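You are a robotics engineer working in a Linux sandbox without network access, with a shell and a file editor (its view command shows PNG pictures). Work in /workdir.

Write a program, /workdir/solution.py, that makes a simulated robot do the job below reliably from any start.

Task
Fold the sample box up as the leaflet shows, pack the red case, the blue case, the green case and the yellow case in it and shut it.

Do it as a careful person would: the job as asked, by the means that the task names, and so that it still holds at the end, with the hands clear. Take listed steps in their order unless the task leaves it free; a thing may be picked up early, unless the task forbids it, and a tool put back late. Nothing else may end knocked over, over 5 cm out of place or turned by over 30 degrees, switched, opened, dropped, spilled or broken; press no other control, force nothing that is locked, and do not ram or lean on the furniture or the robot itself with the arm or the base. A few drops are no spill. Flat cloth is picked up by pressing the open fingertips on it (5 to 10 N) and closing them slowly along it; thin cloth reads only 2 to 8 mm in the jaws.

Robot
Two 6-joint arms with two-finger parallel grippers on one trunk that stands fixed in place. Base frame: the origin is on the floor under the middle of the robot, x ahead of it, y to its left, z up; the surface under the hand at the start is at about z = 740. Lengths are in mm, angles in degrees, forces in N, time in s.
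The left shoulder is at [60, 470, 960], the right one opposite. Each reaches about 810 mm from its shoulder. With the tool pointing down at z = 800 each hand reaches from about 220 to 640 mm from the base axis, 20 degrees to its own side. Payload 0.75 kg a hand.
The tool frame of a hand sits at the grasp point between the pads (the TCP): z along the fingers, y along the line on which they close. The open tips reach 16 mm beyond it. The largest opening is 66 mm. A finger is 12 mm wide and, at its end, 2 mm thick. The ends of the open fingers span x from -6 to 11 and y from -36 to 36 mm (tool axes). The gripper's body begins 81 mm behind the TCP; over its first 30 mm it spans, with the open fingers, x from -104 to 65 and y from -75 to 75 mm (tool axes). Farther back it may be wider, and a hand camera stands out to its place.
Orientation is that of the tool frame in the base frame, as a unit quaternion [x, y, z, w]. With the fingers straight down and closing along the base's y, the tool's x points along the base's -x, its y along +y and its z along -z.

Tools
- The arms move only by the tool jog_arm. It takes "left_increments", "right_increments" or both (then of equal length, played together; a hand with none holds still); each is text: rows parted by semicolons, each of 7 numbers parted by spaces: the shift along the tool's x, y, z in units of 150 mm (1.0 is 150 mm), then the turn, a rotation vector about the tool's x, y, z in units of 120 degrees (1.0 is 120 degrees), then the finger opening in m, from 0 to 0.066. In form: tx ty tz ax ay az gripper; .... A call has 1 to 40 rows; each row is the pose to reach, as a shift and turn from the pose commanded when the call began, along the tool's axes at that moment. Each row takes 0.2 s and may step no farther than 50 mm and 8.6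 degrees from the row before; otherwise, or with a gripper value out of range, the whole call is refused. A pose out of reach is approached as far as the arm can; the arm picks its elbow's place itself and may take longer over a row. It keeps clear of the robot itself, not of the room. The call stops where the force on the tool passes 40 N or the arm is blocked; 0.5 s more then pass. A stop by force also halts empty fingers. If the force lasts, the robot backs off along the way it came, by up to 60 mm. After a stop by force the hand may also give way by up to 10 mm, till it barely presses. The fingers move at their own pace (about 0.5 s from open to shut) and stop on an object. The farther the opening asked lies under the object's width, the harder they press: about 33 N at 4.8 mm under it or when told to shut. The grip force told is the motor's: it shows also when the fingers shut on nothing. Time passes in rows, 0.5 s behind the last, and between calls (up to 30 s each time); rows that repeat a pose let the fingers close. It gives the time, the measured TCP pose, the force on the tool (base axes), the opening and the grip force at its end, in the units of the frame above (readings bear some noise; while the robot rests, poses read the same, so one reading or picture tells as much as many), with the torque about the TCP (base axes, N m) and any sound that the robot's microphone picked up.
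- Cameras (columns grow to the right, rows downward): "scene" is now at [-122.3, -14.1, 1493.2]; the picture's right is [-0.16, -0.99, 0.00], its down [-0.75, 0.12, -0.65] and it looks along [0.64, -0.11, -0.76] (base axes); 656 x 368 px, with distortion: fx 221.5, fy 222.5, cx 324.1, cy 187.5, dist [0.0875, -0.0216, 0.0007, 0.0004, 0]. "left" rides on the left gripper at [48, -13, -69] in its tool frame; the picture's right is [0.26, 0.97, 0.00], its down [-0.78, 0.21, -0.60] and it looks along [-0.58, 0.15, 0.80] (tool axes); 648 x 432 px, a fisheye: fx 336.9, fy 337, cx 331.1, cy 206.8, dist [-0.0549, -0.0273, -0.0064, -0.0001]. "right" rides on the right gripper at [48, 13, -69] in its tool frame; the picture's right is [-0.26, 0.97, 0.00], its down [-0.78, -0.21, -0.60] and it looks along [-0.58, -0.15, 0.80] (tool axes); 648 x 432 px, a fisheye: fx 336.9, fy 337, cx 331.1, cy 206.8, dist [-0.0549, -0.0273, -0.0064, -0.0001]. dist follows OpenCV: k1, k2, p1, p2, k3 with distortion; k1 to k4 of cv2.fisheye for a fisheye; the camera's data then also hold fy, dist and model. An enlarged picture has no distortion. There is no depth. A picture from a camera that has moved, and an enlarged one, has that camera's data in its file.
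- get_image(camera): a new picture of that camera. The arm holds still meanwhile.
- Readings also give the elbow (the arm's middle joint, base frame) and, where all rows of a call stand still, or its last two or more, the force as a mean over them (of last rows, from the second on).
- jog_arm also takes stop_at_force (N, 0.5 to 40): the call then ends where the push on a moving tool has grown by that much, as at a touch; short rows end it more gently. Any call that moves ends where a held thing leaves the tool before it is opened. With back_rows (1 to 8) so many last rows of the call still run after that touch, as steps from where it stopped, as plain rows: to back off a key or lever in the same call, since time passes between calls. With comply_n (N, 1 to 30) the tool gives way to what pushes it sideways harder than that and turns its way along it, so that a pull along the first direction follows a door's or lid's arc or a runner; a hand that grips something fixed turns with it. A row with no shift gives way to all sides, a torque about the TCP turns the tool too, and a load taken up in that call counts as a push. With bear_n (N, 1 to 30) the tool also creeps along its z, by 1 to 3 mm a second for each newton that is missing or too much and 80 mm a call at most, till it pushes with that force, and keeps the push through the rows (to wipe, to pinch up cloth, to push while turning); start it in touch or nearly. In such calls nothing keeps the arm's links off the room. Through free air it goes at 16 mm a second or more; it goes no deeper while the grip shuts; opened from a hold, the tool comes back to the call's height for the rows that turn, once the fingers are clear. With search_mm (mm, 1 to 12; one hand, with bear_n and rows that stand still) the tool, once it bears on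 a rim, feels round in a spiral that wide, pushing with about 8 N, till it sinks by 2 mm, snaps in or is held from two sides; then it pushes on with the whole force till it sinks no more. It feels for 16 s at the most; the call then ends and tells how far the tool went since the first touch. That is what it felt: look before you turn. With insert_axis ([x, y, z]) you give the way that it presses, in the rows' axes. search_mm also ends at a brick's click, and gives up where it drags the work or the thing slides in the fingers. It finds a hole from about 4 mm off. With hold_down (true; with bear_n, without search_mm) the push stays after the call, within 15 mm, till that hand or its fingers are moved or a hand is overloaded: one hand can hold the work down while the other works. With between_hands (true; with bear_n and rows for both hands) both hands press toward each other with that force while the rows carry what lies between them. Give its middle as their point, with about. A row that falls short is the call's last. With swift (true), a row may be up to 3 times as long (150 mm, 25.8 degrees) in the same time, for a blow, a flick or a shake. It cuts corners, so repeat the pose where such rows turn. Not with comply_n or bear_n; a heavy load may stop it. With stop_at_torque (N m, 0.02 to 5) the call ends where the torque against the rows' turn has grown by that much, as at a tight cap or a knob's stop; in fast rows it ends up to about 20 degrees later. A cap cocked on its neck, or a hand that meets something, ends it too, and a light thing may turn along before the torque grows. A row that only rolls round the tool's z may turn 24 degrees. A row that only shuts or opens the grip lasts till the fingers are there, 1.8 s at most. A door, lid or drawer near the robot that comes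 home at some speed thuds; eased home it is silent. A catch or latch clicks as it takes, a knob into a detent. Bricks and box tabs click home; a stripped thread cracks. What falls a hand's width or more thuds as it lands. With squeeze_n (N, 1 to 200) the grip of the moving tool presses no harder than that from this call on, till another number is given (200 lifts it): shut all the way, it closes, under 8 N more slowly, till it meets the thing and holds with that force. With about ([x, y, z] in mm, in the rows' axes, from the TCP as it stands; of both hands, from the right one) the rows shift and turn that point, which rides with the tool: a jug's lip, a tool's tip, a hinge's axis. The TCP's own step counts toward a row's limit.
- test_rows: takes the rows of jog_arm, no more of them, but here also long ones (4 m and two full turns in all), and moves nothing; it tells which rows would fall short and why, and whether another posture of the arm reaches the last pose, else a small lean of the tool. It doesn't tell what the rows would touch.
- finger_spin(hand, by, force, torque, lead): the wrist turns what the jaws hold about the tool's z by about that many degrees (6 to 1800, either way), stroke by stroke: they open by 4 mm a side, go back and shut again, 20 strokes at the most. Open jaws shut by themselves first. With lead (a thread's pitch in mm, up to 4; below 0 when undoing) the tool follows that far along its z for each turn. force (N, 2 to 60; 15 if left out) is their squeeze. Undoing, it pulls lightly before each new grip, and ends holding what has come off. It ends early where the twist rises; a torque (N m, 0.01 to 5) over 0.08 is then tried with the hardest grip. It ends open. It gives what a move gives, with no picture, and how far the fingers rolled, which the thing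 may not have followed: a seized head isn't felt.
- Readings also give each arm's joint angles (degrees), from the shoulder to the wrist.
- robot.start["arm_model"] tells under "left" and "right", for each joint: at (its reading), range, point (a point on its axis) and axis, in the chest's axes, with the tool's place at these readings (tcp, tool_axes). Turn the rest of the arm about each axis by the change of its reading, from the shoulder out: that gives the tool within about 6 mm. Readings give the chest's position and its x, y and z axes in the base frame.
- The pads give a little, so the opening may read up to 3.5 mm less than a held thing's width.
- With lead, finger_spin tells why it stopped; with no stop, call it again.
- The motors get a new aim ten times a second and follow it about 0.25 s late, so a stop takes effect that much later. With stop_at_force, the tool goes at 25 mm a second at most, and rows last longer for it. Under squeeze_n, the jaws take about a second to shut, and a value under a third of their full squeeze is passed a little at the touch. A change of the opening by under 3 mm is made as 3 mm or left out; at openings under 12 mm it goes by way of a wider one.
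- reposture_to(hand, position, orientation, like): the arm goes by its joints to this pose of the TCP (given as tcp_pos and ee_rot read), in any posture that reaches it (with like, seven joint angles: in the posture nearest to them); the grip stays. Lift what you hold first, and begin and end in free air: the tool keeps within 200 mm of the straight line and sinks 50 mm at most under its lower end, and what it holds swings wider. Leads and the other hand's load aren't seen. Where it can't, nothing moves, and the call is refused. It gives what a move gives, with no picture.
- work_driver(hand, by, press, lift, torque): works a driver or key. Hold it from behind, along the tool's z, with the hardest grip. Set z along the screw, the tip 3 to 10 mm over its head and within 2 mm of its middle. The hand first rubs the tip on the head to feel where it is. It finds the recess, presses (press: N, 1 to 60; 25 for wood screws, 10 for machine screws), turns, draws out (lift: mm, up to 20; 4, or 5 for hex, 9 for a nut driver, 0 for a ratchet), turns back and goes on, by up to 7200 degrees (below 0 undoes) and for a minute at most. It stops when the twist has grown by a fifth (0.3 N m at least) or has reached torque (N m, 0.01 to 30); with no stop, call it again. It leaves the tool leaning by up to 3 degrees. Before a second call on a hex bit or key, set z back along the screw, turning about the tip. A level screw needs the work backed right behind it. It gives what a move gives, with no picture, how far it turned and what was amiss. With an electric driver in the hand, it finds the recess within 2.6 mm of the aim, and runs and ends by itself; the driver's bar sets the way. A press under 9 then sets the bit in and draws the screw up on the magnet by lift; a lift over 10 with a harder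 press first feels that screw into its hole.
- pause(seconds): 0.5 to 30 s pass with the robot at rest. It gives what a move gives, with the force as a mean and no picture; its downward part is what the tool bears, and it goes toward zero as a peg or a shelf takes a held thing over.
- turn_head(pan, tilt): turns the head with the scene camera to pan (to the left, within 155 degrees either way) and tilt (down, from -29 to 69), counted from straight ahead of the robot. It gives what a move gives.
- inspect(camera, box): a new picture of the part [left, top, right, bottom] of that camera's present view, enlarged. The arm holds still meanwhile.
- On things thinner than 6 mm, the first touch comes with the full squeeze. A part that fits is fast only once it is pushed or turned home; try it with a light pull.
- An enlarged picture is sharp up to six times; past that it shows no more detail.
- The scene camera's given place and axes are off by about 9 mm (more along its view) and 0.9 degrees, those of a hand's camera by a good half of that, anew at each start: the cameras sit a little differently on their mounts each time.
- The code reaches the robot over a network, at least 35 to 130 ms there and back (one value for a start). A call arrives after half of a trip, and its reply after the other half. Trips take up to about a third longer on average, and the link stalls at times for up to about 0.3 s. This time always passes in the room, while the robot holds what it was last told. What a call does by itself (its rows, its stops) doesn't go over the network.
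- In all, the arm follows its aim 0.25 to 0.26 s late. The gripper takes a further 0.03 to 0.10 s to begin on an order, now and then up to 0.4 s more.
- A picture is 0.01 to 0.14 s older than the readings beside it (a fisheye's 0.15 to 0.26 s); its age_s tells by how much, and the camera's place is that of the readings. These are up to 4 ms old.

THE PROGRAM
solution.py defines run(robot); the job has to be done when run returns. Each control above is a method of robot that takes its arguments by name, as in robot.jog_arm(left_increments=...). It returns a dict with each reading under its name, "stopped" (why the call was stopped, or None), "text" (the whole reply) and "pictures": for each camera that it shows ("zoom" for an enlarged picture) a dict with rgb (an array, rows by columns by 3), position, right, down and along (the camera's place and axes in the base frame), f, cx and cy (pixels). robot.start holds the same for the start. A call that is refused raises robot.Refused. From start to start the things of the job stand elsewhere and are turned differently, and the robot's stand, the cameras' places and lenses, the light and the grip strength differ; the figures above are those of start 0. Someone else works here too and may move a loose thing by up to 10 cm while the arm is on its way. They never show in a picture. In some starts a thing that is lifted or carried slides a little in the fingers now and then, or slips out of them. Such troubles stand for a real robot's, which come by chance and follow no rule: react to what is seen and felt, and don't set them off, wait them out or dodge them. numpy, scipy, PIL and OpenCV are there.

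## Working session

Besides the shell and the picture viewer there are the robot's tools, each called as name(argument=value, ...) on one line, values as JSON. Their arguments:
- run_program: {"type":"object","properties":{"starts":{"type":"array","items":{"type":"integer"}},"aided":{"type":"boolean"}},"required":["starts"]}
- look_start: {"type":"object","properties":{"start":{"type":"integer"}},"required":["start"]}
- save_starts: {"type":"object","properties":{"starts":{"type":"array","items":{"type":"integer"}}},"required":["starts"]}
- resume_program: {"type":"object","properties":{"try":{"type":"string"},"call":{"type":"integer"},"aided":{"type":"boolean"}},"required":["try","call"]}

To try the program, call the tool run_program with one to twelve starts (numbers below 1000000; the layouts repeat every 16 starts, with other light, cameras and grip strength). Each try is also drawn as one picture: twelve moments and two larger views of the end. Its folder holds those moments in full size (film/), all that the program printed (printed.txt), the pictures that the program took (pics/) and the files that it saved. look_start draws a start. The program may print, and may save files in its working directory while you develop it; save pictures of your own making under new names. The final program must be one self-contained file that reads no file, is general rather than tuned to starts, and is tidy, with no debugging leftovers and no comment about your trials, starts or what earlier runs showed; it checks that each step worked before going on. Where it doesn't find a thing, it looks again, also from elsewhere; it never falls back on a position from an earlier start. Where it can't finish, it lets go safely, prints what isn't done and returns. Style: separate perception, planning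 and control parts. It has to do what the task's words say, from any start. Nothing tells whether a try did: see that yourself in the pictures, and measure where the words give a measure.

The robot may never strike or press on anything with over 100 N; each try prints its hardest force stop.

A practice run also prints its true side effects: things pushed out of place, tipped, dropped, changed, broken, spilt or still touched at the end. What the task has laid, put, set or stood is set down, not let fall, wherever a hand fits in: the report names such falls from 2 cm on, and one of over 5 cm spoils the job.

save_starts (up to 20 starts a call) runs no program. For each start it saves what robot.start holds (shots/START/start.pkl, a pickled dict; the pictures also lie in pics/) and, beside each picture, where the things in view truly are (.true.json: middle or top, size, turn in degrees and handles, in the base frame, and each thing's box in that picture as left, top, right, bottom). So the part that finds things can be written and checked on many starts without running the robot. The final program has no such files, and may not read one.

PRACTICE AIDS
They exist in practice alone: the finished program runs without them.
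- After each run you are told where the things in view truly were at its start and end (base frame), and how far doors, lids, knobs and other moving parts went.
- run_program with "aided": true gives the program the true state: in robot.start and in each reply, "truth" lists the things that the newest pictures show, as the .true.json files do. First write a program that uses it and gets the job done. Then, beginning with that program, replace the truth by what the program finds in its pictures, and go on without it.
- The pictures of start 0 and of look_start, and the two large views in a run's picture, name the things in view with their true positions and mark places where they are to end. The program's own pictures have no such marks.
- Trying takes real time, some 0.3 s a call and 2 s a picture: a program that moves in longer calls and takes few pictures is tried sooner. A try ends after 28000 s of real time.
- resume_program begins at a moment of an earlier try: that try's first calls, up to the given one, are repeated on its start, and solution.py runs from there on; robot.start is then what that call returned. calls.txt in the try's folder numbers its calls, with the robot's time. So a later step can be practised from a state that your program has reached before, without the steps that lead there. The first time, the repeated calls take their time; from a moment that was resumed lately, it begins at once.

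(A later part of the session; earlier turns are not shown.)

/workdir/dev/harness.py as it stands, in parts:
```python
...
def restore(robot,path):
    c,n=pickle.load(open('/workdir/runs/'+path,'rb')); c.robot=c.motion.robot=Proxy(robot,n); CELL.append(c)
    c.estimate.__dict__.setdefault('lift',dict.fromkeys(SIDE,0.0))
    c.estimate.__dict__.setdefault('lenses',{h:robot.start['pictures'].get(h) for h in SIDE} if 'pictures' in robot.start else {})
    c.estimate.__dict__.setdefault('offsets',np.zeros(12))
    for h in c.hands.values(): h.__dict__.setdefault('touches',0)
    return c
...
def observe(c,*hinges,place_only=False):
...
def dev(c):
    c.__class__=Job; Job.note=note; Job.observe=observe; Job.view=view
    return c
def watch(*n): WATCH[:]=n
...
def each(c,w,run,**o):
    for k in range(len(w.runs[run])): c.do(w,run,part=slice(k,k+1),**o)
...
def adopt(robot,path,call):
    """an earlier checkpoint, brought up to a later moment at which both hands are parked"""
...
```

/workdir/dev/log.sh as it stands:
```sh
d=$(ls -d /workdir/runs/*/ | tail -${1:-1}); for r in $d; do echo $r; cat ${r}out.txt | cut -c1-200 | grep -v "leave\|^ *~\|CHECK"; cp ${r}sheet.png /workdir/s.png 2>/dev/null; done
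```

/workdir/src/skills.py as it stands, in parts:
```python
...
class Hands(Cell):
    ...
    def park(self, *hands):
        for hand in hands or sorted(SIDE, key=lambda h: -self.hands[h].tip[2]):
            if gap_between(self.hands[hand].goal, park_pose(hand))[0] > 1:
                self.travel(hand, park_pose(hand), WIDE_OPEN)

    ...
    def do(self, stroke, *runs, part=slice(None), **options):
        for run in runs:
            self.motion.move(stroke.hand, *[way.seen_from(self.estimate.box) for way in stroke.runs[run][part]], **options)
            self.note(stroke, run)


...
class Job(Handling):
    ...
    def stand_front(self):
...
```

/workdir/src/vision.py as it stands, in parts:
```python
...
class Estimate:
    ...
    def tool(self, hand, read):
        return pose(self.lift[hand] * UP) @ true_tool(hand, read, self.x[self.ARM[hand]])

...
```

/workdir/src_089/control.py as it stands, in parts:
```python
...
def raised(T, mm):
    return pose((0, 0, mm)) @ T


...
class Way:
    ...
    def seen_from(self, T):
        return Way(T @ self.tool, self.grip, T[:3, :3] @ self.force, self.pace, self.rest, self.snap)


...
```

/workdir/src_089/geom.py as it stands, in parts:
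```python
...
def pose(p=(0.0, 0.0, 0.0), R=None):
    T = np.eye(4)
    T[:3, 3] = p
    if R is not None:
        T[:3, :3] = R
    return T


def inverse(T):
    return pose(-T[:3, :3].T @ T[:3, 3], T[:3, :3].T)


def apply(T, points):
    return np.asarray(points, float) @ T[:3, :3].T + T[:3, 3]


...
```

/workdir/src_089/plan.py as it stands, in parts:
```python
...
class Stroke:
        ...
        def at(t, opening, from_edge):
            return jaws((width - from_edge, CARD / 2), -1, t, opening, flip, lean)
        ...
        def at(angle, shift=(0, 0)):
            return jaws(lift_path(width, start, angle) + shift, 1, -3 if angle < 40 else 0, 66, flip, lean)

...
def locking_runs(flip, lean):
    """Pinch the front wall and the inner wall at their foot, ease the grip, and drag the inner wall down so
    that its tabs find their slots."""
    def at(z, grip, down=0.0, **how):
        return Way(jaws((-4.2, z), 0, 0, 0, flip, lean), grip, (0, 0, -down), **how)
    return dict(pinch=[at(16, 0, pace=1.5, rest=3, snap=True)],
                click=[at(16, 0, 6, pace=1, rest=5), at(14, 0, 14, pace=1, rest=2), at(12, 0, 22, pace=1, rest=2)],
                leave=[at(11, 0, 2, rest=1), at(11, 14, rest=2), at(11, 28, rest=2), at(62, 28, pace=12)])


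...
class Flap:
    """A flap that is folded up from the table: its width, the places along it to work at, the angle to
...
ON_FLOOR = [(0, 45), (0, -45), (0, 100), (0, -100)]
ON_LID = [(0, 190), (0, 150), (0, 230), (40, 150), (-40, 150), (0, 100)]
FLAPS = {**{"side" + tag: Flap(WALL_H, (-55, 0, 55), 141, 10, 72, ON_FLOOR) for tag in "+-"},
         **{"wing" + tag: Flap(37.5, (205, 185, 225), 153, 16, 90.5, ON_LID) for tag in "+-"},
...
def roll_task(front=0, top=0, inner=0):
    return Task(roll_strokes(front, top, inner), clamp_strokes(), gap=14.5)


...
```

View /workdir/s.png

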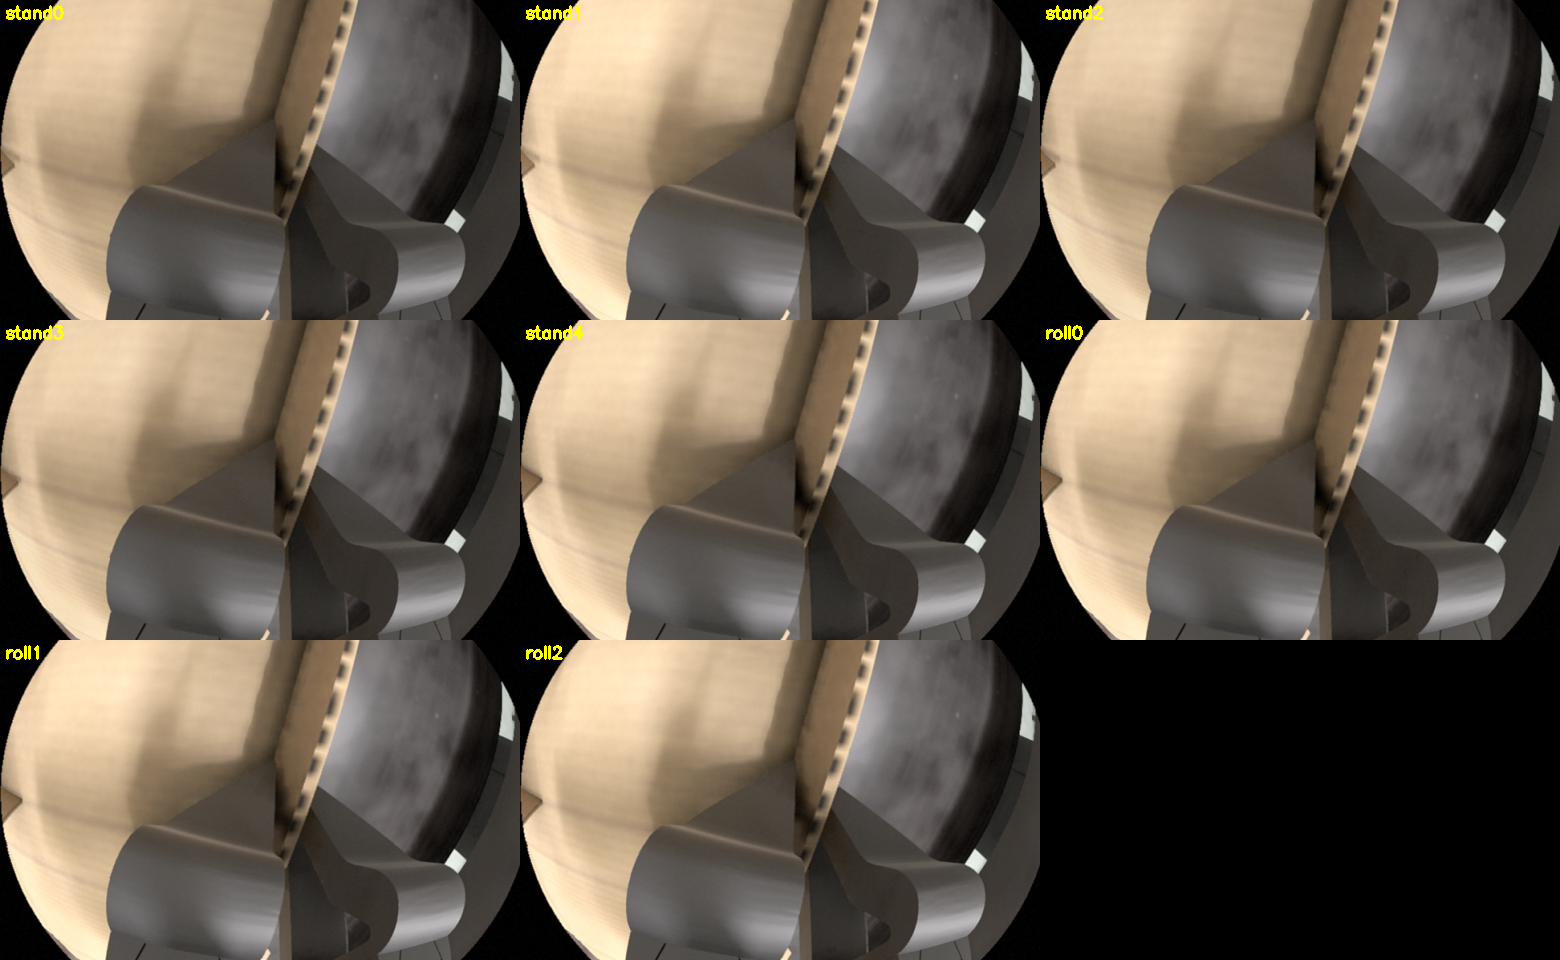

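```bash
cd /workdir; python - <<'E'
p='src/plan.py'; s=open(p).read()
s=s.replace('Flap(WALL_H, (-55, 0, 55), 141, 10, 72, ON_FLOOR)','Flap(WALL_H, (-55, 0, 55), 151, 14, 80, ON_FLOOR)')
s=s.replace('''                click=[at(16, 0, 6, pace=1, rest=5), at(14, 0, 14, pace=1, rest=2), at(12, 0, 22, pace=1, rest=2)],
''','''                click=[at(16, 0, 6, pace=1, rest=5), at(14, 0, 14, pace=1, rest=2), at(12, 0, 22, pace=1, rest=2),
                       at(10, 0, 29, pace=1, rest=2)],
                again=[at(14, 18, rest=2, snap=True), at(14, 18, 1, pace=2, rest=1)],
''')
open(p,'w').write(s)
E
cat > solution.py <<'E'
import sys; sys.path.insert(0,'/workdir/dev')
from harness import *
@guarded
def run(robot):
    c=adopt(robot,'090_start5/cp_front_ear-.pkl',449)
    H=["front", "top", "inner"]
    for k in range(4):
        w,h=c.stand_front()
        watch('front','top','inner','front ear+','front ear-')
        c.do(w,'roll',part=slice(0,1))
        H_=c.hands[w.hand]
        if H_.tip[2]-apply(H_.goal,TIP)[2]>6:
            watch(); c.do(w,'back'); c.park(w.hand); c.do(h,'leave'); c.park(); c.observe(*H); continue
        c.do(w,'roll',part=slice(1,None)); c.do(w,'swing')
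        for sq in (10,14,18,14):
            c.do(w,'pinch',squeeze_n=200)
            each(c,w,'click',squeeze_n=sq)
            c.do(w,'again')
        break
E
```

```text
(no output)
```

resume_program(try="090_start5", call=449, aided=true)

```text
start 5: the program ran to its end; ended at 907 s after 80 calls; force stops 1, the hardest at 40 N; side effects: flat box inner is still touched; flat box right side is still touched; picture: runs/093_start5/film.png
truly, at the start (base frame, mm): sample box middle [351.0, -157.0, 741.0], turned 32.0 degrees; red case middle [304.0, -405.0, 749.0], turned 62.0 degrees; sample box inside top [350.0, -155.0, 743.0], turned 32.0 degrees; blue case middle [624.0, -335.0, 749.0], turned 89.0 degrees; green case middle [291.0, 227.0, 749.0], turned -54.0 degrees; yellow case middle [491.0, 348.0, 749.0], turned -16.0 degrees; sample box inner wall middle [431.0, -284.0, 741.0], turned to 0.0 degrees (shut 90.0, open 0.0); sample box wall top middle [417.0, -263.0, 741.0], turned to -0.0 degrees (shut 90.0, open 0.0); sample box front wall middle [404.0, -241.0, 741.0], turned to -0.0 degrees (shut 90.0, open 0.0); sample box left front ear middle [308.0, -303.0, 741.0], turned to -0.0 degrees (shut 90.0, open 0.0); sample box right front ear middle [502.0, -183.0, 741.0], turned to -0.0 degrees (shut 90.0, open 0.0); sample box right lid wing middle [336.0, 65.0, 741.0], turned to 0.0 degrees (shut 90.0, open 0.0); sample box lid middle [249.0, 7.0, 741.0], turned to -0.0 degrees (shut 90.0, open 0.0); sample box lid flap middle [202.0, 83.0, 741.0], turned to 0.0 degrees (shut 90.0, open 0.0); sample box right back ear middle [396.0, -13.0, 741.0], turned to 0.0 degrees (shut 90.0, open 0.0); sample box back wall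 middle [299.0, -72.0, 741.0], turned to -0.0 degrees (shut 90.0, open 0.0)
truly, at the end (base frame, mm): sample box middle [369.0, -45.0, 741.0], turned 12.0 degrees; red case middle [304.0, -405.0, 749.0], turned 62.0 degrees; sample box inside top [368.0, -44.0, 743.0], turned 12.0 degrees; green case middle [383.0, 377.0, 749.0], turned 0.0 degrees; yellow case middle [491.0, 348.0, 749.0], turned -16.0 degrees; sample box front wall middle [384.0, -121.0, 764.0], turned to 89.3 degrees (shut 90.0, open 0.0); sample box inner wall middle [382.0, -112.0, 767.0], turned to 104.4 degrees (shut 90.0, open 0.0); sample box wall top middle [384.0, -118.0, 788.0], turned to 68.2 degrees (shut 90.0, open 0.0); sample box right side middle [457.0, -27.0, 764.0], turned to 91.9 degrees (shut 90.0, open 0.0); sample box right back ear middle [417.0, 43.0, 763.0], turned to 82.7 degrees (shut 90.0, open 0.0); sample box left front ear middle [321.0, -130.0, 765.0], turned to 89.5 degrees (shut 90.0, open 0.0); sample box back wall middle [348.0, 52.0, 742.0], turned to 0.3 degrees (shut 90.0, open 0.0); sample box left side middle [278.0, -64.0, 764.0], turned to 88.2 degrees (shut 90.0, open 0.0); sample box right lid wing middle [431.0, 168.0, 742.0], turned to 0.8 degrees (shut 90.0, open 0.0); sample box left back ear middle [288.0, 13.0, 765.0], turned to 90.4 degrees (shut 90.0, open 0.0); sample box lid middle [329.0, 144.0, 742.0], turned to -0.3 degrees (shut 90.0, open 0.0)
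truly, parts that move: sample box inner wall turns from 90 (shut) to 0 (open) degrees: 0 at the start, 0 to 118.4 on the way, 104.4 at the end; sample box wall top turns from 90 (shut) to 0 (open) degrees: -0 at the start, -0 to 97.3 on the way, 68.2 at the end; sample box front wall turns from 90 (shut) to 0 (open) degrees: -0 at the start, -0.2 to 91.3 on the way, 89.3 at the end; sample box left front ear turns from 90 (shut) to 0 (open) degrees: -0 at the start, -11.9 to 139.3 on the way, 89.5 at the end; sample box right front ear turns from 90 (shut) to 0 (open) degrees: -0 at the start, -3.9 to 138.6 on the way, 89.6 at the end; sample box right lid wing turns from 90 (shut) to 0 (open) degrees: 0 at the start, 0 to 0.9 on the way, 0.8 at the end; sample box lid turns from 90 (shut) to 0 (open) degrees: -0 at the start, -0.4 to 0.4 on the way, -0.3 at the end; sample box lid flap turns from 90 (shut) to 0 (open) degrees: 0 at the start, 0 to 0.4 on the way, 0.3 at the end
```

```bash
cd /workdir; dev/log.sh
```

```text
/workdir/runs/093_start5/
sync 460 [366. -40.  11.] err [0.5 0.  0.3]  top:36/45 inner:72/64
   l reach tip [8.4 0.3 5. ] off [-1.5  0.3 -1.2] F [-0.4 -0.4  0.1] w 35.7 0.1  
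   l pinch tip [-1.3 -0.1  5.4] off [-1.3 -0.1  0. ] F [ 1.5 -2.6 -0.4] w 1.8 31.7  
   l press tip [-1.6 -0.3  5.1] off [-1.5 -0.3  2.2] F [ 1.2 -0.9 19.3] w 2.1 17.0  
   r stand tip [-12.2  -2.1  35.9] off [ 0.6 -2.1 -1. ] F [ 3.7 -3.5  1.8] w 33.3 2.6  
   r roll tip [-14.1  -4.6  21.3] off [ 0.2 -4.6 -3.2] F [ 1.7 -1.2  2.3] w 36.0 0.6  [85.5, 55.4, 80.3, 89.5, 89.1, [367.0, -44.0]]
   r roll tip [-11.5  -3.   12.4] off [-1.3 -3.  -1.4] F [ 2.9 -3.   3.4] w 25.2 1.5  [88.0, 65.5, 90.8, 89.6, 89.4, [367.0, -44.0]]
   r swing tip [-3.7 -2.6 11.8] off [ 1.1 -2.6 -2.4] F [-2.9  1.3 -0.7] w 11.1 2.2  [89.9, 69.4, 109.3, 89.6, 89.9, [368.0, -44.0]]
   r pinch tip [-4.  -1.9 12.5] off [ 0.2 -1.9 -3.5] F [-2.9  3.1 -2. ] w 8.1 32.7  [90.5, 61.2, 118.4, 89.9, 89.9, [368.0, -44.0]]
   r click tip [-3.9 -2.  12.2] off [ 0.3 -2.  -3.8] F [-4.2  2.9  0.1] w 8.4 11.5  [90.5, 61.0, 118.4, 90.0, 90.0, [368.0, -44.0]]
   r click tip [-4.  -2.  11.9] off [ 0.2 -2.  -2.1] F [-1.4  0.5  9.3] w 8.4 11.3  [90.5, 61.6, 118.0, 89.9, 89.9, [368.0, -44.0]]
   r click tip [-3.7 -2.5  6.9] off [ 0.5 -2.5 -5.1] F [-4.1  2.3 13.5] w 9.0 9.6  [90.0, 69.0, 111.1, 89.6, 89.6, [368.0, -44.0]]
   r click tip [-3.5 -3.6  1.2] off [ 0.7 -3.6 -8.8] F [-5.1  3.1 14.4] w 9.0 9.7  [90.0, 69.5, 110.5, 89.6, 89.6, [368.0, -44.0]]
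   r again tip [-0.5 -2.1 11.2] off [ 3.7 -2.1 -2.8] F [-2.9  1.7 -2.8] w 18.3 0.9  [89.8, 68.3, 108.7, 89.6, 89.6, [368.0, -44.0]]
   r pinch tip [-1.9 -2.3 12.2] off [ 2.3 -2.3 -3.8] F [-4.5  2.9 -1.5] w 8.1 33.1  [90.0, 69.3, 110.7, 89.6, 89.6, [367.0, -46.0]]
   r click tip [-2.6 -2.5 13.3] off [ 1.6 -2.5 -2.7] F [-0.4  1.1 -0.8] w 8.7 14.2  [90.0, 69.1, 110.9, 89.6, 89.6, [367.0, -46.0]]
   r click tip [-2.5 -3.  10.3] off [ 1.7 -3.  -3.7] F [ 0.4 -0.4 13.6] w 8.7 14.5  [90.0, 69.1, 110.9, 89.6, 89.6, [367.0, -46.0]]
   r click tip [-2.6 -2.9 10.2] off [ 1.6 -2.9 -1.8] F [ 0.9 -0.8 19.3] w 8.7 14.5  [90.0, 69.3, 110.7, 89.6, 89.6, [367.0, -46.0]]
   r click tip [-2.7 -3.3  7.1] off [ 1.5 -3.3 -2.9] F [-0.4  1.4 20.5] w 8.7 15.2  [90.0, 69.7, 110.4, 89.6, 89.6, [367.0, -46.0]]
   r again tip [-4.4 -7.3 11.7] off [-0.2 -7.3 -2.3] F [-2.2 -0.8 -2. ] w 18.9 1.6  [88.9, 67.2, 101.3, 89.6, 89.5, [367.0, -46.0]]
   r pinch tip [-4.  -7.5 12.2] off [ 0.2 -7.5 -3.8] F [0.4 0.4 0.1] w 8.1 32.6  [90.0, 69.7, 110.4, 89.6, 89.6, [367.0, -44.0]]
   r click tip [-2.7 -5.6 12.9] off [ 1.5 -5.6 -3.1] F [ 2.4 -3.7 -0.1] w 8.4 17.7  [90.0, 69.4, 110.6, 89.6, 89.6, [368.0, -45.0]]
   r click tip [-2.9 -5.3 11.4] off [ 1.3 -5.3 -2.6] F [ 1.6 -4.6 12.5] w 8.4 17.0  [90.0, 69.4, 110.7, 89.6, 89.6, [369.0, -45.0]]
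   r click tip [-3.  -5.2 11.3] off [ 1.2 -5.2 -0.7] F [-0.3 -3.7 21.5] w 8.4 17.0  [90.0, 69.5, 110.6, 89.6, 89.6, [369.0, -45.0]]
   r click tip [-2.8 -4.6  9.4] off [ 1.4 -4.6 -0.6] F [ 1.5 -2.7 25. ] w 8.7 18.0  [90.0, 69.9, 110.2, 89.6, 89.6, [369.0, -45.0]]
   r again tip [-1.8 -5.4 10.5] off [ 2.4 -5.4 -3.5] F [-2.8 -0.4 -1.9] w 18.9 0.6  [89.4, 68.7, 104.8, 89.6, 89.6, [369.0, -45.0]]
   r pinch tip [-2.2 -5.3 11. ] off [ 2.  -5.3 -5. ] F [-3.7 -0.  -0.9] w 8.1 33.1  [90.0, 69.8, 110.3, 89.6, 89.6, [369.0, -45.0]]
   r click tip [-2.4 -5.  12.1] off [ 1.8 -5.  -3.9] F [ 0.7 -2.1 -0.2] w 8.7 15.0  [90.0, 69.5, 110.6, 89.6, 89.6, [369.0, -45.0]]
   r click tip [-2.5 -5.  10.3] off [ 1.7 -5.  -3.7] F [ 0.2 -4.1 15.7] w 8.7 14.5  [90.0, 69.4, 110.6, 89.6, 89.6, [369.0, -45.0]]
   r click tip [-2.5 -4.9 10.2] off [ 1.7 -4.9 -1.8] F [ 0.3 -3.3 20.4] w 8.7 15.1  [90.0, 69.6, 110.4, 89.6, 89.6, [369.0, -45.0]]
   r click tip [-2.4 -4.3  6.6] off [ 1.8 -4.3 -3.4] F [ 0.4 -1.8 21.4] w 8.7 15.1  [90.0, 69.9, 110.1, 89.6, 89.6, [369.0, -45.0]]
   r again tip [-1.8 -5.1 11.3] off [ 2.4 -5.1 -2.7] F [-2.4 -0.9 -2.3] w 18.9 1.2  [89.3, 68.2, 104.4, 89.6, 89.5, [369.0, -45.0]]
```

```bash
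cd /workdir; grep CHECK runs/093_start5/out.txt; cat > solution.py <<'E'
import sys; sys.path.insert(0,'/workdir/dev')
from harness import *
@guarded
def run(robot):
    c=dev(restore(robot,'093_start5/cp_end.pkl'))
    w,h=again(c,roll_task(53,36,72))
    watch('front','top','inner','side+','side-')
    def at(z,grip,down=0,**how): return Way(raised(w.runs['pinch'][0].tool,z-16),grip,(0,0,-down),**how)
    def go(label,*ways,**o): w.runs[label]=list(ways); c.do(w,label,**o)
    for sq in (7.5,5,3):
        go('up',at(24,16,pace=3,rest=2))
        go('pinch',at(24,0,rest=4,snap=True),squeeze_n=200)
        go('ease',at(24,0,2,rest=6),squeeze_n=sq)
        go('drag',at(18,0,8,pace=1,rest=1))
        go('drag',at(12,0,8,pace=1,rest=1))
        go('open',at(12,16,rest=2,snap=True))
E
```

```text
CHECKPOINT end call 529
```

resume_program(try="093_start5", call=529, aided=true)

```text
start 5: the program ran to its end; ended at 939 s after 36 calls; force stops 0; side effects: flat box inner is still touched; flat box right side is still touched; picture: runs/094_start5/film.png
truly, at the start (base frame, mm): sample box middle [351.0, -157.0, 741.0], turned 32.0 degrees; red case middle [304.0, -405.0, 749.0], turned 62.0 degrees; sample box inside top [350.0, -155.0, 743.0], turned 32.0 degrees; blue case middle [624.0, -335.0, 749.0], turned 89.0 degrees; green case middle [291.0, 227.0, 749.0], turned -54.0 degrees; yellow case middle [491.0, 348.0, 749.0], turned -16.0 degrees; sample box inner wall middle [431.0, -284.0, 741.0], turned to 0.0 degrees (shut 90.0, open 0.0); sample box wall top middle [417.0, -263.0, 741.0], turned to -0.0 degrees (shut 90.0, open 0.0); sample box front wall middle [404.0, -241.0, 741.0], turned to -0.0 degrees (shut 90.0,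 open 0.0); sample box left front ear middle [308.0, -303.0, 741.0], turned to -0.0 degrees (shut 90.0, open 0.0); sample box right front ear middle [502.0, -183.0, 741.0], turned to -0.0 degrees (shut 90.0, open 0.0); sample box right lid wing middle [336.0, 65.0, 741.0], turned to 0.0 degrees (shut 90.0, open 0.0); sample box lid middle [249.0, 7.0, 741.0], turned to -0.0 degrees (shut 90.0, open 0.0); sample box lid flap middle [202.0, 83.0, 741.0], turned to 0.0 degrees (shut 90.0, open 0.0); sample box right back ear middle [396.0, -13.0, 741.0], turned to 0.0 degrees (shut 90.0, open 0.0); sample box back wall middle [299.0, -72.0, 741.0], turned to -0.0 degrees (shut 90.0, open 0.0)
truly, at the end (base frame, mm): sample box middle [367.0, -44.0, 741.0], turned 11.0 degrees; red case middle [304.0, -405.0, 749.0], turned 62.0 degrees; sample box inside top [367.0, -43.0, 743.0], turned 11.0 degrees; blue case middle [624.0, -335.0, 749.0], turned 89.0 degrees; green case middle [383.0, 377.0, 749.0], turned 0.0 degrees; yellow case middle [491.0, 348.0, 749.0], turned -16.0 degrees; sample box wall top middle [382.0, -118.0, 788.0], turned to 64.7 degrees (shut 90.0, open 0.0); sample box inner wall middle [380.0, -106.0, 770.0], turned to 92.5 degrees (shut 90.0, open 0.0); sample box front wall middle [382.0, -120.0, 764.0], turned to 87.7 degrees (shut 90.0, open 0.0); sample box right side middle [456.0, -27.0, 764.0], turned to 92.0 degrees (shut 90.0, open 0.0); sample box right back ear middle [417.0, 43.0, 763.0], turned to 82.7 degrees (shut 90.0, open 0.0); sample box right front ear middle [443.0, -104.0, 763.0], turned to 89.5 degrees (shut 90.0, open 0.0); sample box left front ear middle [319.0, -129.0, 765.0], turned to 89.3 degrees (shut 90.0,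 open 0.0); sample box back wall middle [348.0, 53.0, 742.0], turned to 0.2 degrees (shut 90.0, open 0.0); sample box left side middle [277.0, -62.0, 764.0], turned to 88.2 degrees (shut 90.0, open 0.0); sample box right lid wing middle [432.0, 168.0, 742.0], turned to 0.8 degrees (shut 90.0, open 0.0)
truly, parts that move: sample box inner wall turns from 90 (shut) to 0 (open) degrees: 0 at the start, 0 to 118.4 on the way, 92.5 at the end; sample box wall top turns from 90 (shut) to 0 (open) degrees: -0 at the start, -0 to 71.5 on the way, 64.7 at the end; sample box front wall turns from 90 (shut) to 0 (open) degrees: -0 at the start, -0 to 90.5 on the way, 87.7 at the end; sample box left front ear turns from 90 (shut) to 0 (open) degrees: -0 at the start, -0 to 101.4 on the way, 89.3 at the end; sample box right front ear turns from 90 (shut) to 0 (open) degrees: -0 at the start, -0 to 90 on the way, 89.5 at the end; sample box right lid wing turns from 90 (shut) to 0 (open) degrees: 0 at the start, 0 to 0.8 on the way, 0.8 at the end; sample box lid turns from 90 (shut) to 0 (open) degrees: -0 at the start, -0 to -0 on the way, 0 at the end; sample box lid flap turns from 90 (shut) to 0 (open) degrees: 0 at the start, 0 to 0.3 on the way, 0.3 at the end
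```

```bash
cd /workdir; dev/log.sh
```

```text
/workdir/runs/094_start5/
   r up tip [-4.9 -1.1 22.1] off [-0.7 -1.1 -1.9] F [-0.9 -0.6 -0.1] w 16.5 1.4  [88.6, 66.0, 99.2, 92.0, 88.1, [369.0, -45.0]]
   r pinch tip [-3.2 -0.8 21.9] off [ 1.  -0.8 -2.1] F [-2.3  1.8 -0.7] w 8.1 32.6  [90.0, 68.8, 111.2, 91.9, 88.2, [369.0, -45.0]]
   r ease tip [-4.5 -1.7 26.7] off [-0.3 -1.7 -5.3] F [-2.4  0.  -5.3] w 8.7 8.2  [90.0, 68.8, 111.2, 92.0, 88.2, [368.0, -44.0]]
   r drag tip [-4.5 -3.5 21.4] off [-0.3 -3.5 -4.6] F [-0.4  0.6  3.1] w 8.7 8.4  [90.0, 68.8, 111.2, 91.9, 88.2, [368.0, -44.0]]
   r drag tip [-4.6 -3.4 21.4] off [-0.4 -3.4  1.4] F [ 3.3 -2.9 10.5] w 8.7 8.8  [90.0, 68.8, 111.2, 91.9, 88.2, [368.0, -44.0]]
   r open tip [-7.  -2.9 18.3] off [-2.8 -2.9 -1.7] F [-1.5 -0.2  1.8] w 15.9 0.6  [88.8, 66.7, 100.4, 92.0, 88.1, [368.0, -44.0]]
   r up tip [-6.8 -0.6 31.3] off [-2.6 -0.6 -0.7] F [-1.1 -0.2 -3.3] w 16.5 2.5  [88.2, 64.4, 95.7, 92.0, 88.0, [368.0, -44.0]]
   r pinch tip [-4.4 -0.8 31.4] off [-0.2 -0.8 -0.6] F [-5.7  3.7 -4.4] w 8.1 33.5  [90.1, 68.0, 112.0, 92.0, 88.2, [368.0, -44.0]]
   r ease tip [-5.8 -1.3 36.3] off [-1.6 -1.3 -3.7] F [-2.9  3.4 -5.7] w 9.0 6.2  [90.1, 68.0, 112.0, 92.0, 88.2, [367.0, -42.0]]
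   r drag tip [-5.5 -4.4 28.8] off [-1.3 -4.4 -5.2] F [-2.   0.9  1.8] w 9.0 6.1  [90.1, 68.0, 112.0, 91.9, 88.2, [366.0, -43.0]]
   r drag tip [-5.8 -4.  27.9] off [-1.6 -4.  -0.1] F [ 0.8 -1.6  9.7] w 9.0 7.0  [90.1, 68.2, 111.7, 91.9, 88.2, [366.0, -43.0]]
   r open tip [-7.1 -4.1 24.6] off [-2.9 -4.1 -3.4] F [-0.4 -0.3  2.8] w 16.2 0.9  [88.6, 65.3, 100.0, 92.0, 88.1, [367.0, -43.0]]
   r up tip [-5.7 -1.1 39.1] off [-1.5 -1.1 -0.9] F [-2.  -0.7 -2.3] w 16.8 2.5  [86.4, 58.3, 86.8, 92.0, 88.0, [367.0, -44.0]]
   r pinch tip [-4.6 -1.  38.9] off [-0.4 -1.  -1.1] F [-4.6  2.8 -5.5] w 7.8 32.8  [90.5, 61.7, 117.9, 92.0, 87.9, [368.0, -44.0]]
   r ease tip [-4.8  0.7 46.3] off [-0.6  0.7 -1.7] F [-3.   1.2 -3.7] w 12.3 4.9  [87.7, 61.0, 93.5, 92.0, 87.9, [367.0, -43.0]]
   r drag tip [-4.1 -1.4 40.3] off [ 0.1 -1.4 -1.7] F [-2.7 -0.7  7.3] w 12.0 4.7  [87.8, 63.9, 93.3, 92.0, 88.1, [367.0, -44.0]]
   r drag tip [-4.5 -0.3 37.2] off [-0.3 -0.3  1.2] F [-1.6 -1.3  7. ] w 12.0 4.0  [88.5, 71.5, 93.7, 91.9, 88.2, [367.0, -44.0]]
   r open tip [-4.5 -1.4 33.7] off [-0.3 -1.4 -2.3] F [-3.2  0.5  3. ] w 16.2 2.3  [87.7, 64.7, 92.5, 92.0, 88.2, [367.0, -44.0]]
```

```bash
cd /workdir; cat > solution.py <<'E'
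import sys; sys.path.insert(0,'/workdir/dev')
from harness import *
@guarded
def run(robot):
    c=dev(restore(robot,'093_start5/cp_end.pkl'))
    w,h=again(c,roll_task(53,36,72))
    watch('front','top','inner')
    base=inverse(w.frame)@w.runs['pinch'][0].tool@pose(TIP)
    def at(z,tilt,grip,down=0,**how): return Way(pose((-4.2,0,z),ry(-tilt)@base[:3,:3])@pose(-TIP),grip,(0,0,-down),**how).seen_from(w.frame)
    def go(label,*ways,**o): w.runs[label]=list(ways); c.do(w,label,**o)
    for sq in (200,15):
        go('up',at(16,-7,18,pace=3,rest=2))
        go('pinch',at(16,-7,0,rest=4,snap=True),squeeze_n=sq)
        for t in (-2,3,8,13): go('tilt%d'%t,at(16,t,0,4,pace=3,rest=1))
        go('open',at(16,0,18,rest=2,snap=True))
E
```

```text
(no output)
```

resume_program(try="093_start5", call=529, aided=true)

```text
start 5: the program ran to its end; ended at 929 s after 28 calls; force stops 0; side effects: flat box right side is still touched; picture: runs/095_start5/film.png
truly, at the start (base frame, mm): sample box middle [351.0, -157.0, 741.0], turned 32.0 degrees; red case middle [304.0, -405.0, 749.0], turned 62.0 degrees; sample box inside top [350.0, -155.0, 743.0], turned 32.0 degrees; blue case middle [624.0, -335.0, 749.0], turned 89.0 degrees; green case middle [291.0, 227.0, 749.0], turned -54.0 degrees; yellow case middle [491.0, 348.0, 749.0], turned -16.0 degrees; sample box inner wall middle [431.0, -284.0, 741.0], turned to 0.0 degrees (shut 90.0, open 0.0); sample box wall top middle [417.0, -263.0, 741.0], turned to -0.0 degrees (shut 90.0, open 0.0); sample box front wall middle [404.0, -241.0, 741.0], turned to -0.0 degrees (shut 90.0, open 0.0); sample box left front ear middle [308.0, -303.0, 741.0], turned to -0.0 degrees (shut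 90.0, open 0.0); sample box right front ear middle [502.0, -183.0, 741.0], turned to -0.0 degrees (shut 90.0, open 0.0); sample box right lid wing middle [336.0, 65.0, 741.0], turned to 0.0 degrees (shut 90.0, open 0.0); sample box lid middle [249.0, 7.0, 741.0], turned to -0.0 degrees (shut 90.0, open 0.0); sample box lid flap middle [202.0, 83.0, 741.0], turned to 0.0 degrees (shut 90.0, open 0.0); sample box right back ear middle [396.0, -13.0, 741.0], turned to 0.0 degrees (shut 90.0, open 0.0); sample box back wall middle [299.0, -72.0, 741.0], turned to -0.0 degrees (shut 90.0, open 0.0)
truly, at the end (base frame, mm): sample box middle [369.0, -44.0, 741.0], turned 11.0 degrees; red case middle [304.0, -405.0, 749.0], turned 62.0 degrees; sample box inside top [368.0, -42.0, 743.0], turned 11.0 degrees; green case middle [383.0, 377.0, 749.0], turned 0.0 degrees; yellow case middle [491.0, 348.0, 749.0], turned -16.0 degrees; sample box inner wall middle [382.0, -112.0, 766.0], turned to 101.0 degrees (shut 90.0, open 0.0); sample box front wall middle [384.0, -119.0, 764.0], turned to 89.5 degrees (shut 90.0, open 0.0); sample box wall top middle [383.0, -116.0, 787.0], turned to 77.8 degrees (shut 90.0, open 0.0); sample box right side middle [458.0, -26.0, 764.0], turned to 91.7 degrees (shut 90.0, open 0.0); sample box right back ear middle [418.0, 44.0, 763.0], turned to 82.7 degrees (shut 90.0, open 0.0); sample box left front ear middle [321.0, -128.0, 765.0], turned to 89.6 degrees (shut 90.0, open 0.0); sample box back wall middle [349.0, 54.0, 742.0], turned to 0.3 degrees (shut 90.0, open 0.0); sample box left side middle [278.0, -62.0, 764.0], turned to 88.6 degrees (shut 90.0, open 0.0); sample box right lid wing middle [432.0, 169.0, 742.0], turned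 to 0.8 degrees (shut 90.0, open 0.0); sample box left back ear middle [289.0, 15.0, 765.0], turned to 90.4 degrees (shut 90.0, open 0.0); sample box lid middle [331.0, 146.0, 742.0], turned to -0.2 degrees (shut 90.0, open 0.0)
truly, parts that move: sample box inner wall turns from 90 (shut) to 0 (open) degrees: 0 at the start, 0 to 109.9 on the way, 101 at the end; sample box wall top turns from 90 (shut) to 0 (open) degrees: -0 at the start, -0 to 79.1 on the way, 77.8 at the end; sample box front wall turns from 90 (shut) to 0 (open) degrees: -0 at the start, -0 to 90.6 on the way, 89.5 at the end; sample box left front ear turns from 90 (shut) to 0 (open) degrees: -0 at the start, -0 to 90 on the way, 89.6 at the end; sample box right front ear turns from 90 (shut) to 0 (open) degrees: -0 at the start, -0 to -0 on the way, -0 at the end; sample box right lid wing turns from 90 (shut) to 0 (open) degrees: 0 at the start, 0 to 0.8 on the way, 0.8 at the end; sample box lid turns from 90 (shut) to 0 (open) degrees: -0 at the start, -0.3 to -0 on the way, -0.2 at the end; sample box lid flap turns from 90 (shut) to 0 (open) degrees: 0 at the start, 0 to 0 on the way, 0 at the end
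```

```bash
cd /workdir; dev/log.sh
```

```text
/workdir/runs/095_start5/
   r up tip [-6.4 -1.  16.7] off [-2.2 -1.   0.7] F [-3.   1.9 -1.9] w 18.9 0.7  [88.3, 66.0, 96.4, [369.0, -45.0]]
   r pinch tip [-4.3 -1.3 16.3] off [-0.1 -1.3  0.3] F [-1.  -1.1  4.8] w 9.9 33.4  [89.7, 69.8, 108.2, [369.0, -44.0]]
   r tilt-2 tip [-3.8 -1.2 15.9] off [ 0.4 -1.2 -0.1] F [ 2.4 -3.6  7. ] w 8.4 33.1  [89.9, 70.2, 109.9, [369.0, -44.0]]
   r tilt3 tip [-3.3 -1.2 15.5] off [ 0.9 -1.2 -0.5] F [ 3.6 -3.7  5. ] w 8.4 32.7  [90.0, 70.7, 109.5, [369.0, -44.0]]
   r tilt8 tip [-3.  -1.3 15.3] off [ 1.2 -1.3 -0.7] F [ 4.8 -5.4  6.4] w 9.3 33.0  [90.6, 70.3, 109.8, [369.0, -44.0]]
   r tilt13 tip [-2.3 -1.6 14.8] off [ 1.9 -1.6 -1.2] F [ 5.9 -4.3  4.7] w 11.7 33.0  [90.6, 74.3, 106.0, [369.0, -44.0]]
   r open tip [-3.3  0.7 16.5] off [0.9 0.7 0.5] F [-2.7  2.8 -0.6] w 17.7 0.0  [89.7, 73.4, 105.4, [369.0, -44.0]]
   r up tip [-2.6  0.7 16.4] off [1.6 0.7 0.4] F [-1.   2.6 -1.1] w 17.7 0.0  [89.7, 73.4, 105.4, [369.0, -44.0]]
   r pinch tip [-4.6  0.2 16.4] off [-0.4  0.2  0.4] F [ 0.1 -1.   0.4] w 9.6 13.0  [89.8, 73.9, 106.3, [369.0, -44.0]]
   r tilt-2 tip [-4.3  0.  16. ] off [-0.1  0.   0. ] F [ 1.6 -2.2  5.7] w 8.7 18.4  [89.7, 76.8, 103.6, [369.0, -44.0]]
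   r tilt3 tip [-3.9 -0.  15.8] off [ 0.3 -0.  -0.2] F [ 2.7 -2.1  6. ] w 8.7 18.3  [90.5, 77.9, 102.5, [369.0, -44.0]]
   r tilt8 tip [-3.6 -0.1 15.4] off [ 0.6 -0.1 -0.6] F [ 2.6 -2.9  5. ] w 9.6 16.9  [90.5, 78.8, 101.7, [369.0, -44.0]]
   r tilt13 tip [-2.5 -0.3 15. ] off [ 1.7 -0.3 -1. ] F [ 3.3 -2.9  3.7] w 12.0 18.1  [90.6, 79.1, 101.3, [369.0, -44.0]]
   r open tip [-3.   1.  16.5] off [1.2 1.  0.5] F [-2.2  1.8 -1.1] w 18.0 0.0  [89.5, 77.8, 101.0, [369.0, -44.0]]
```

```bash
cd /workdir; sed -i 's/for sq in (200,15):/for sq in (14,14,14):/; s/at(16,t,0,4,pace=3,rest=1)/at(16,t,0,8,pace=3,rest=1)/' solution.py
```

```text
(no output)
```

resume_program(try="093_start5", call=529, aided=true)

```text
start 5: the program ran to its end; ended at 941 s after 42 calls; force stops 0; side effects: flat box inner is still touched; flat box right side is still touched; picture: runs/096_start5/film.png
truly, at the start (base frame, mm): sample box middle [351.0, -157.0, 741.0], turned 32.0 degrees; red case middle [304.0, -405.0, 749.0], turned 62.0 degrees; sample box inside top [350.0, -155.0, 743.0], turned 32.0 degrees; blue case middle [624.0, -335.0, 749.0], turned 89.0 degrees; green case middle [291.0, 227.0, 749.0], turned -54.0 degrees; yellow case middle [491.0, 348.0, 749.0], turned -16.0 degrees; sample box inner wall middle [431.0, -284.0, 741.0], turned to 0.0 degrees (shut 90.0, open 0.0); sample box wall top middle [417.0, -263.0, 741.0], turned to -0.0 degrees (shut 90.0, open 0.0); sample box front wall middle [404.0, -241.0, 741.0], turned to -0.0 degrees (shut 90.0, open 0.0); sample box left front ear middle [308.0, -303.0, 741.0], turned to -0.0 degrees (shut 90.0, open 0.0); sample box right front ear middle [502.0, -183.0, 741.0], turned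 to -0.0 degrees (shut 90.0, open 0.0); sample box right lid wing middle [336.0, 65.0, 741.0], turned to 0.0 degrees (shut 90.0, open 0.0); sample box lid middle [249.0, 7.0, 741.0], turned to -0.0 degrees (shut 90.0, open 0.0); sample box lid flap middle [202.0, 83.0, 741.0], turned to 0.0 degrees (shut 90.0, open 0.0); sample box right back ear middle [396.0, -13.0, 741.0], turned to 0.0 degrees (shut 90.0, open 0.0); sample box back wall middle [299.0, -72.0, 741.0], turned to -0.0 degrees (shut 90.0, open 0.0)
truly, at the end (base frame, mm): sample box middle [368.0, -45.0, 741.0], turned 12.0 degrees; red case middle [304.0, -405.0, 749.0], turned 62.0 degrees; sample box inside top [368.0, -43.0, 743.0], turned 12.0 degrees; green case middle [383.0, 377.0, 749.0], turned 0.0 degrees; yellow case middle [491.0, 348.0, 749.0], turned -16.0 degrees; sample box inner wall middle [381.0, -109.0, 768.0], turned to 99.0 degrees (shut 90.0, open 0.0); sample box front wall middle [384.0, -120.0, 764.0], turned to 88.6 degrees (shut 90.0, open 0.0); sample box wall top middle [383.0, -118.0, 788.0], turned to 66.8 degrees (shut 90.0, open 0.0); sample box right side middle [457.0, -27.0, 764.0], turned to 92.0 degrees (shut 90.0, open 0.0); sample box right back ear middle [417.0, 43.0, 763.0], turned to 82.7 degrees (shut 90.0, open 0.0); sample box left front ear middle [321.0, -130.0, 765.0], turned to 89.4 degrees (shut 90.0, open 0.0); sample box back wall middle [349.0, 52.0, 742.0], turned to 0.2 degrees (shut 90.0, open 0.0); sample box left side middle [278.0, -63.0, 764.0], turned to 87.8 degrees (shut 90.0, open 0.0); sample box right lid wing middle [431.0, 168.0, 742.0], turned to 0.8 degrees (shut 90.0, open 0.0); sample box left back ear middle [288.0, 13.0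, 765.0], turned to 90.4 degrees (shut 90.0, open 0.0); sample box lid middle [330.0, 145.0, 742.0], turned to -0.2 degrees (shut 90.0, open 0.0)
truly, parts that move: sample box inner wall turns from 90 (shut) to 0 (open) degrees: 0 at the start, 0 to 110.6 on the way, 99 at the end; sample box wall top turns from 90 (shut) to 0 (open) degrees: -0 at the start, -0 to 70.1 on the way, 66.8 at the end; sample box front wall turns from 90 (shut) to 0 (open) degrees: -0 at the start, -0 to 90.2 on the way, 88.6 at the end; sample box left front ear turns from 90 (shut) to 0 (open) degrees: -0 at the start, -0 to 89.9 on the way, 89.4 at the end; sample box right front ear turns from 90 (shut) to 0 (open) degrees: -0 at the start, -0 to -0 on the way, -0 at the end; sample box right lid wing turns from 90 (shut) to 0 (open) degrees: 0 at the start, 0 to 0.8 on the way, 0.8 at the end; sample box lid turns from 90 (shut) to 0 (open) degrees: -0 at the start, -0.3 to -0 on the way, -0.2 at the end; sample box lid flap turns from 90 (shut) to 0 (open) degrees: 0 at the start, 0 to 0 on the way, 0 at the end
```

```bash
cd /workdir; dev/log.sh
```

```text
/workdir/runs/096_start5/
   r up tip [-6.4 -1.  16.7] off [-2.2 -1.   0.7] F [-3.   1.9 -1.9] w 18.9 0.7  [88.3, 66.0, 96.4, [369.0, -45.0]]
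   r pinch tip [-3.2 -1.1 16. ] off [ 1.  -1.1 -0. ] F [-2.2 -0.9  6. ] w 9.6 19.3  [90.0, 69.5, 110.5, [369.0, -45.0]]
   r tilt-2 tip [-2.8 -1.1 15.2] off [ 1.4 -1.1 -0.8] F [-0.6  1.   6.8] w 8.7 16.1  [90.0, 69.8, 110.2, [369.0, -45.0]]
   r tilt3 tip [-2.3 -1.4 14.9] off [ 1.9 -1.4 -1.1] F [1.  0.  5.8] w 8.7 16.3  [90.0, 70.0, 110.1, [369.0, -45.0]]
   r tilt8 tip [-1.8 -1.4 14.9] off [ 2.4 -1.4 -1.1] F [1.3 0.2 5.2] w 9.6 20.1  [90.0, 70.1, 110.0, [369.0, -45.0]]
   r tilt13 tip [-1.  -1.6 14.2] off [ 3.2 -1.6 -1.8] F [ 2.2 -0.8  5.6] w 12.3 13.5  [90.1, 69.9, 110.1, [369.0, -45.0]]
   r open tip [-6.6 -1.4 16.6] off [-2.4 -1.4  0.6] F [-2.6  2.  -1.1] w 19.5 0.7  [88.4, 66.3, 96.5, [369.0, -45.0]]
   r up tip [-6.6 -1.4 17.1] off [-2.4 -1.4  1.1] F [-2.8  2.1 -1.8] w 17.7 1.0  [88.5, 66.6, 97.2, [369.0, -45.0]]
   r pinch tip [-3.5 -1.2 16.6] off [ 0.7 -1.2  0.6] F [ 1.6 -4.5  2. ] w 9.6 17.6  [90.0, 69.4, 110.6, [369.0, -45.0]]
   r tilt-2 tip [-3.1 -1.6 16.2] off [ 1.1 -1.6  0.2] F [-0.6 -0.3  7. ] w 8.7 14.8  [90.0, 69.7, 110.4, [369.0, -45.0]]
   r tilt3 tip [-2.6 -1.3 15.9] off [ 1.6 -1.3 -0.1] F [ 1.3 -0.4  7.5] w 8.7 15.6  [90.0, 69.8, 110.3, [369.0, -45.0]]
   r tilt8 tip [-2.2 -1.7 15.5] off [ 2.  -1.7 -0.5] F [ 0.2 -0.9  5.6] w 9.6 19.2  [90.0, 69.9, 110.2, [368.0, -45.0]]
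   r tilt13 tip [-1.1 -1.8 15. ] off [ 3.1 -1.8 -1. ] F [ 2.4 -1.7  6.2] w 12.3 14.9  [90.2, 69.8, 110.3, [368.0, -45.0]]
   r open tip [-6.  -2.1 15.1] off [-1.8 -2.1 -0.9] F [-3.1  2.  -3.3] w 16.2 1.6  [88.9, 67.9, 100.4, [368.0, -45.0]]
   r up tip [-6.1 -1.9 15.8] off [-1.9 -1.9 -0.2] F [-3.6  1.5 -2.3] w 16.2 1.4  [88.7, 67.8, 99.4, [368.0, -45.0]]
   r pinch tip [-3.7 -1.9 15.1] off [ 0.5 -1.9 -0.9] F [-2.2  1.9  0. ] w 10.2 17.6  [89.8, 69.5, 109.1, [368.0, -45.0]]
   r tilt-2 tip [-3.1 -1.9 14.6] off [ 1.1 -1.9 -1.4] F [-1.1  2.1  3.5] w 8.7 13.2  [90.0, 69.7, 110.3, [368.0, -45.0]]
   r tilt3 tip [-3.  -2.2 14.2] off [ 1.2 -2.2 -1.8] F [ 0.5 -0.2  5.3] w 9.0 13.1  [90.0, 69.8, 110.3, [368.0, -45.0]]
   r tilt8 tip [-2.3 -2.3 13.8] off [ 1.9 -2.3 -2.2] F [0.7 0.6 4.8] w 9.9 16.9  [90.0, 69.9, 110.2, [368.0, -45.0]]
   r tilt13 tip [-1.4 -2.8 13.3] off [ 2.8 -2.8 -2.7] F [1.3 0.1 6. ] w 12.6 15.4  [90.2, 69.6, 110.4, [368.0, -45.0]]
   r open tip [-5.7 -2.7 16. ] off [-1.5 -2.7 -0. ] F [-2.3  0.4 -1.3] w 18.6 0.8  [88.6, 66.8, 99.0, [368.0, -45.0]]
```

```bash
cd /workdir; cat > solution.py <<'E'
import sys; sys.path.insert(0,'/workdir/dev')
from harness import *
@guarded
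def run(robot):
    c=dev(restore(robot,'093_start5/cp_end.pkl'))
    w,h=again(c,roll_task(53,36,72))
    watch('front','top','inner')
    base=inverse(w.frame)@w.runs['pinch'][0].tool@pose(TIP)
    def at(z,tilt,grip,down=0,**how): return Way(pose((-4.2,0,z),ry(-tilt)@base[:3,:3])@pose(-TIP),grip,(0,0,-down),**how).seen_from(w.frame)
    def go(label,*ways,**o): w.runs[label]=list(ways); c.do(w,label,**o)
    for sq in (10,14):
        go('up',at(41,0,15,pace=3,rest=2))
        go('pinch',at(41,0,0,3,rest=4,snap=True),squeeze_n=sq)
        for z in (37,32,27,22,16): go('z%d'%z,at(z,0,0,1.4*sq,pace=1.5))
        go('open',at(16,0,18,rest=2,snap=True))
E
```

```text
(no output)
```

resume_program(try="093_start5", call=529, aided=true)

```text
start 5: the program ran to its end; ended at 932 s after 32 calls; force stops 0; side effects: flat box inner is still touched; flat box right side is still touched; picture: runs/097_start5/film.png
truly, at the start (base frame, mm): sample box middle [351.0, -157.0, 741.0], turned 32.0 degrees; red case middle [304.0, -405.0, 749.0], turned 62.0 degrees; sample box inside top [350.0, -155.0, 743.0], turned 32.0 degrees; blue case middle [624.0, -335.0, 749.0], turned 89.0 degrees; green case middle [291.0, 227.0, 749.0], turned -54.0 degrees; yellow case middle [491.0, 348.0, 749.0], turned -16.0 degrees; sample box inner wall middle [431.0, -284.0, 741.0], turned to 0.0 degrees (shut 90.0, open 0.0); sample box wall top middle [417.0, -263.0, 741.0], turned to -0.0 degrees (shut 90.0, open 0.0); sample box front wall middle [404.0, -241.0, 741.0], turned to -0.0 degrees (shut 90.0, open 0.0); sample box left front ear middle [308.0, -303.0, 741.0], turned to -0.0 degrees (shut 90.0, open 0.0); sample box right front ear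 middle [502.0, -183.0, 741.0], turned to -0.0 degrees (shut 90.0, open 0.0); sample box right lid wing middle [336.0, 65.0, 741.0], turned to 0.0 degrees (shut 90.0, open 0.0); sample box lid middle [249.0, 7.0, 741.0], turned to -0.0 degrees (shut 90.0, open 0.0); sample box lid flap middle [202.0, 83.0, 741.0], turned to 0.0 degrees (shut 90.0, open 0.0); sample box right back ear middle [396.0, -13.0, 741.0], turned to 0.0 degrees (shut 90.0, open 0.0); sample box back wall middle [299.0, -72.0, 741.0], turned to -0.0 degrees (shut 90.0, open 0.0)
truly, at the end (base frame, mm): sample box middle [368.0, -44.0, 741.0], turned 11.0 degrees; red case middle [304.0, -405.0, 749.0], turned 62.0 degrees; sample box inside top [367.0, -42.0, 743.0], turned 11.0 degrees; green case middle [383.0, 377.0, 749.0], turned 0.0 degrees; yellow case middle [491.0, 348.0, 749.0], turned -16.0 degrees; sample box front wall middle [382.0, -119.0, 764.0], turned to 89.2 degrees (shut 90.0, open 0.0); sample box inner wall middle [381.0, -110.0, 767.0], turned to 102.5 degrees (shut 90.0, open 0.0); sample box wall top middle [382.0, -116.0, 788.0], turned to 70.2 degrees (shut 90.0, open 0.0); sample box right side middle [457.0, -26.0, 764.0], turned to 91.9 degrees (shut 90.0, open 0.0); sample box right back ear middle [417.0, 44.0, 763.0], turned to 82.7 degrees (shut 90.0, open 0.0); sample box left front ear middle [319.0, -128.0, 765.0], turned to 89.5 degrees (shut 90.0, open 0.0); sample box back wall middle [348.0, 54.0, 742.0], turned to 0.3 degrees (shut 90.0, open 0.0); sample box left side middle [277.0, -62.0, 764.0], turned to 88.1 degrees (shut 90.0, open 0.0); sample box right lid wing middle [432.0, 169.0, 742.0], turned to 0.8 degrees (shut 90.0, open 0.0); sample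 box left back ear middle [288.0, 15.0, 765.0], turned to 90.4 degrees (shut 90.0, open 0.0); sample box lid middle [330.0, 146.0, 742.0], turned to -0.3 degrees (shut 90.0, open 0.0)
truly, parts that move: sample box inner wall turns from 90 (shut) to 0 (open) degrees: 0 at the start, 0 to 115.1 on the way, 102.5 at the end; sample box wall top turns from 90 (shut) to 0 (open) degrees: -0 at the start, -0 to 71.2 on the way, 70.2 at the end; sample box front wall turns from 90 (shut) to 0 (open) degrees: -0 at the start, -0 to 90.1 on the way, 89.2 at the end; sample box left front ear turns from 90 (shut) to 0 (open) degrees: -0 at the start, -0 to 90.1 on the way, 89.5 at the end; sample box right front ear turns from 90 (shut) to 0 (open) degrees: -0 at the start, -0 to -0 on the way, -0 at the end; sample box right lid wing turns from 90 (shut) to 0 (open) degrees: 0 at the start, 0 to 0.8 on the way, 0.8 at the end; sample box lid turns from 90 (shut) to 0 (open) degrees: -0 at the start, -0.3 to -0 on the way, -0.3 at the end; sample box lid flap turns from 90 (shut) to 0 (open) degrees: 0 at the start, 0 to 0 on the way, 0 at the end
```

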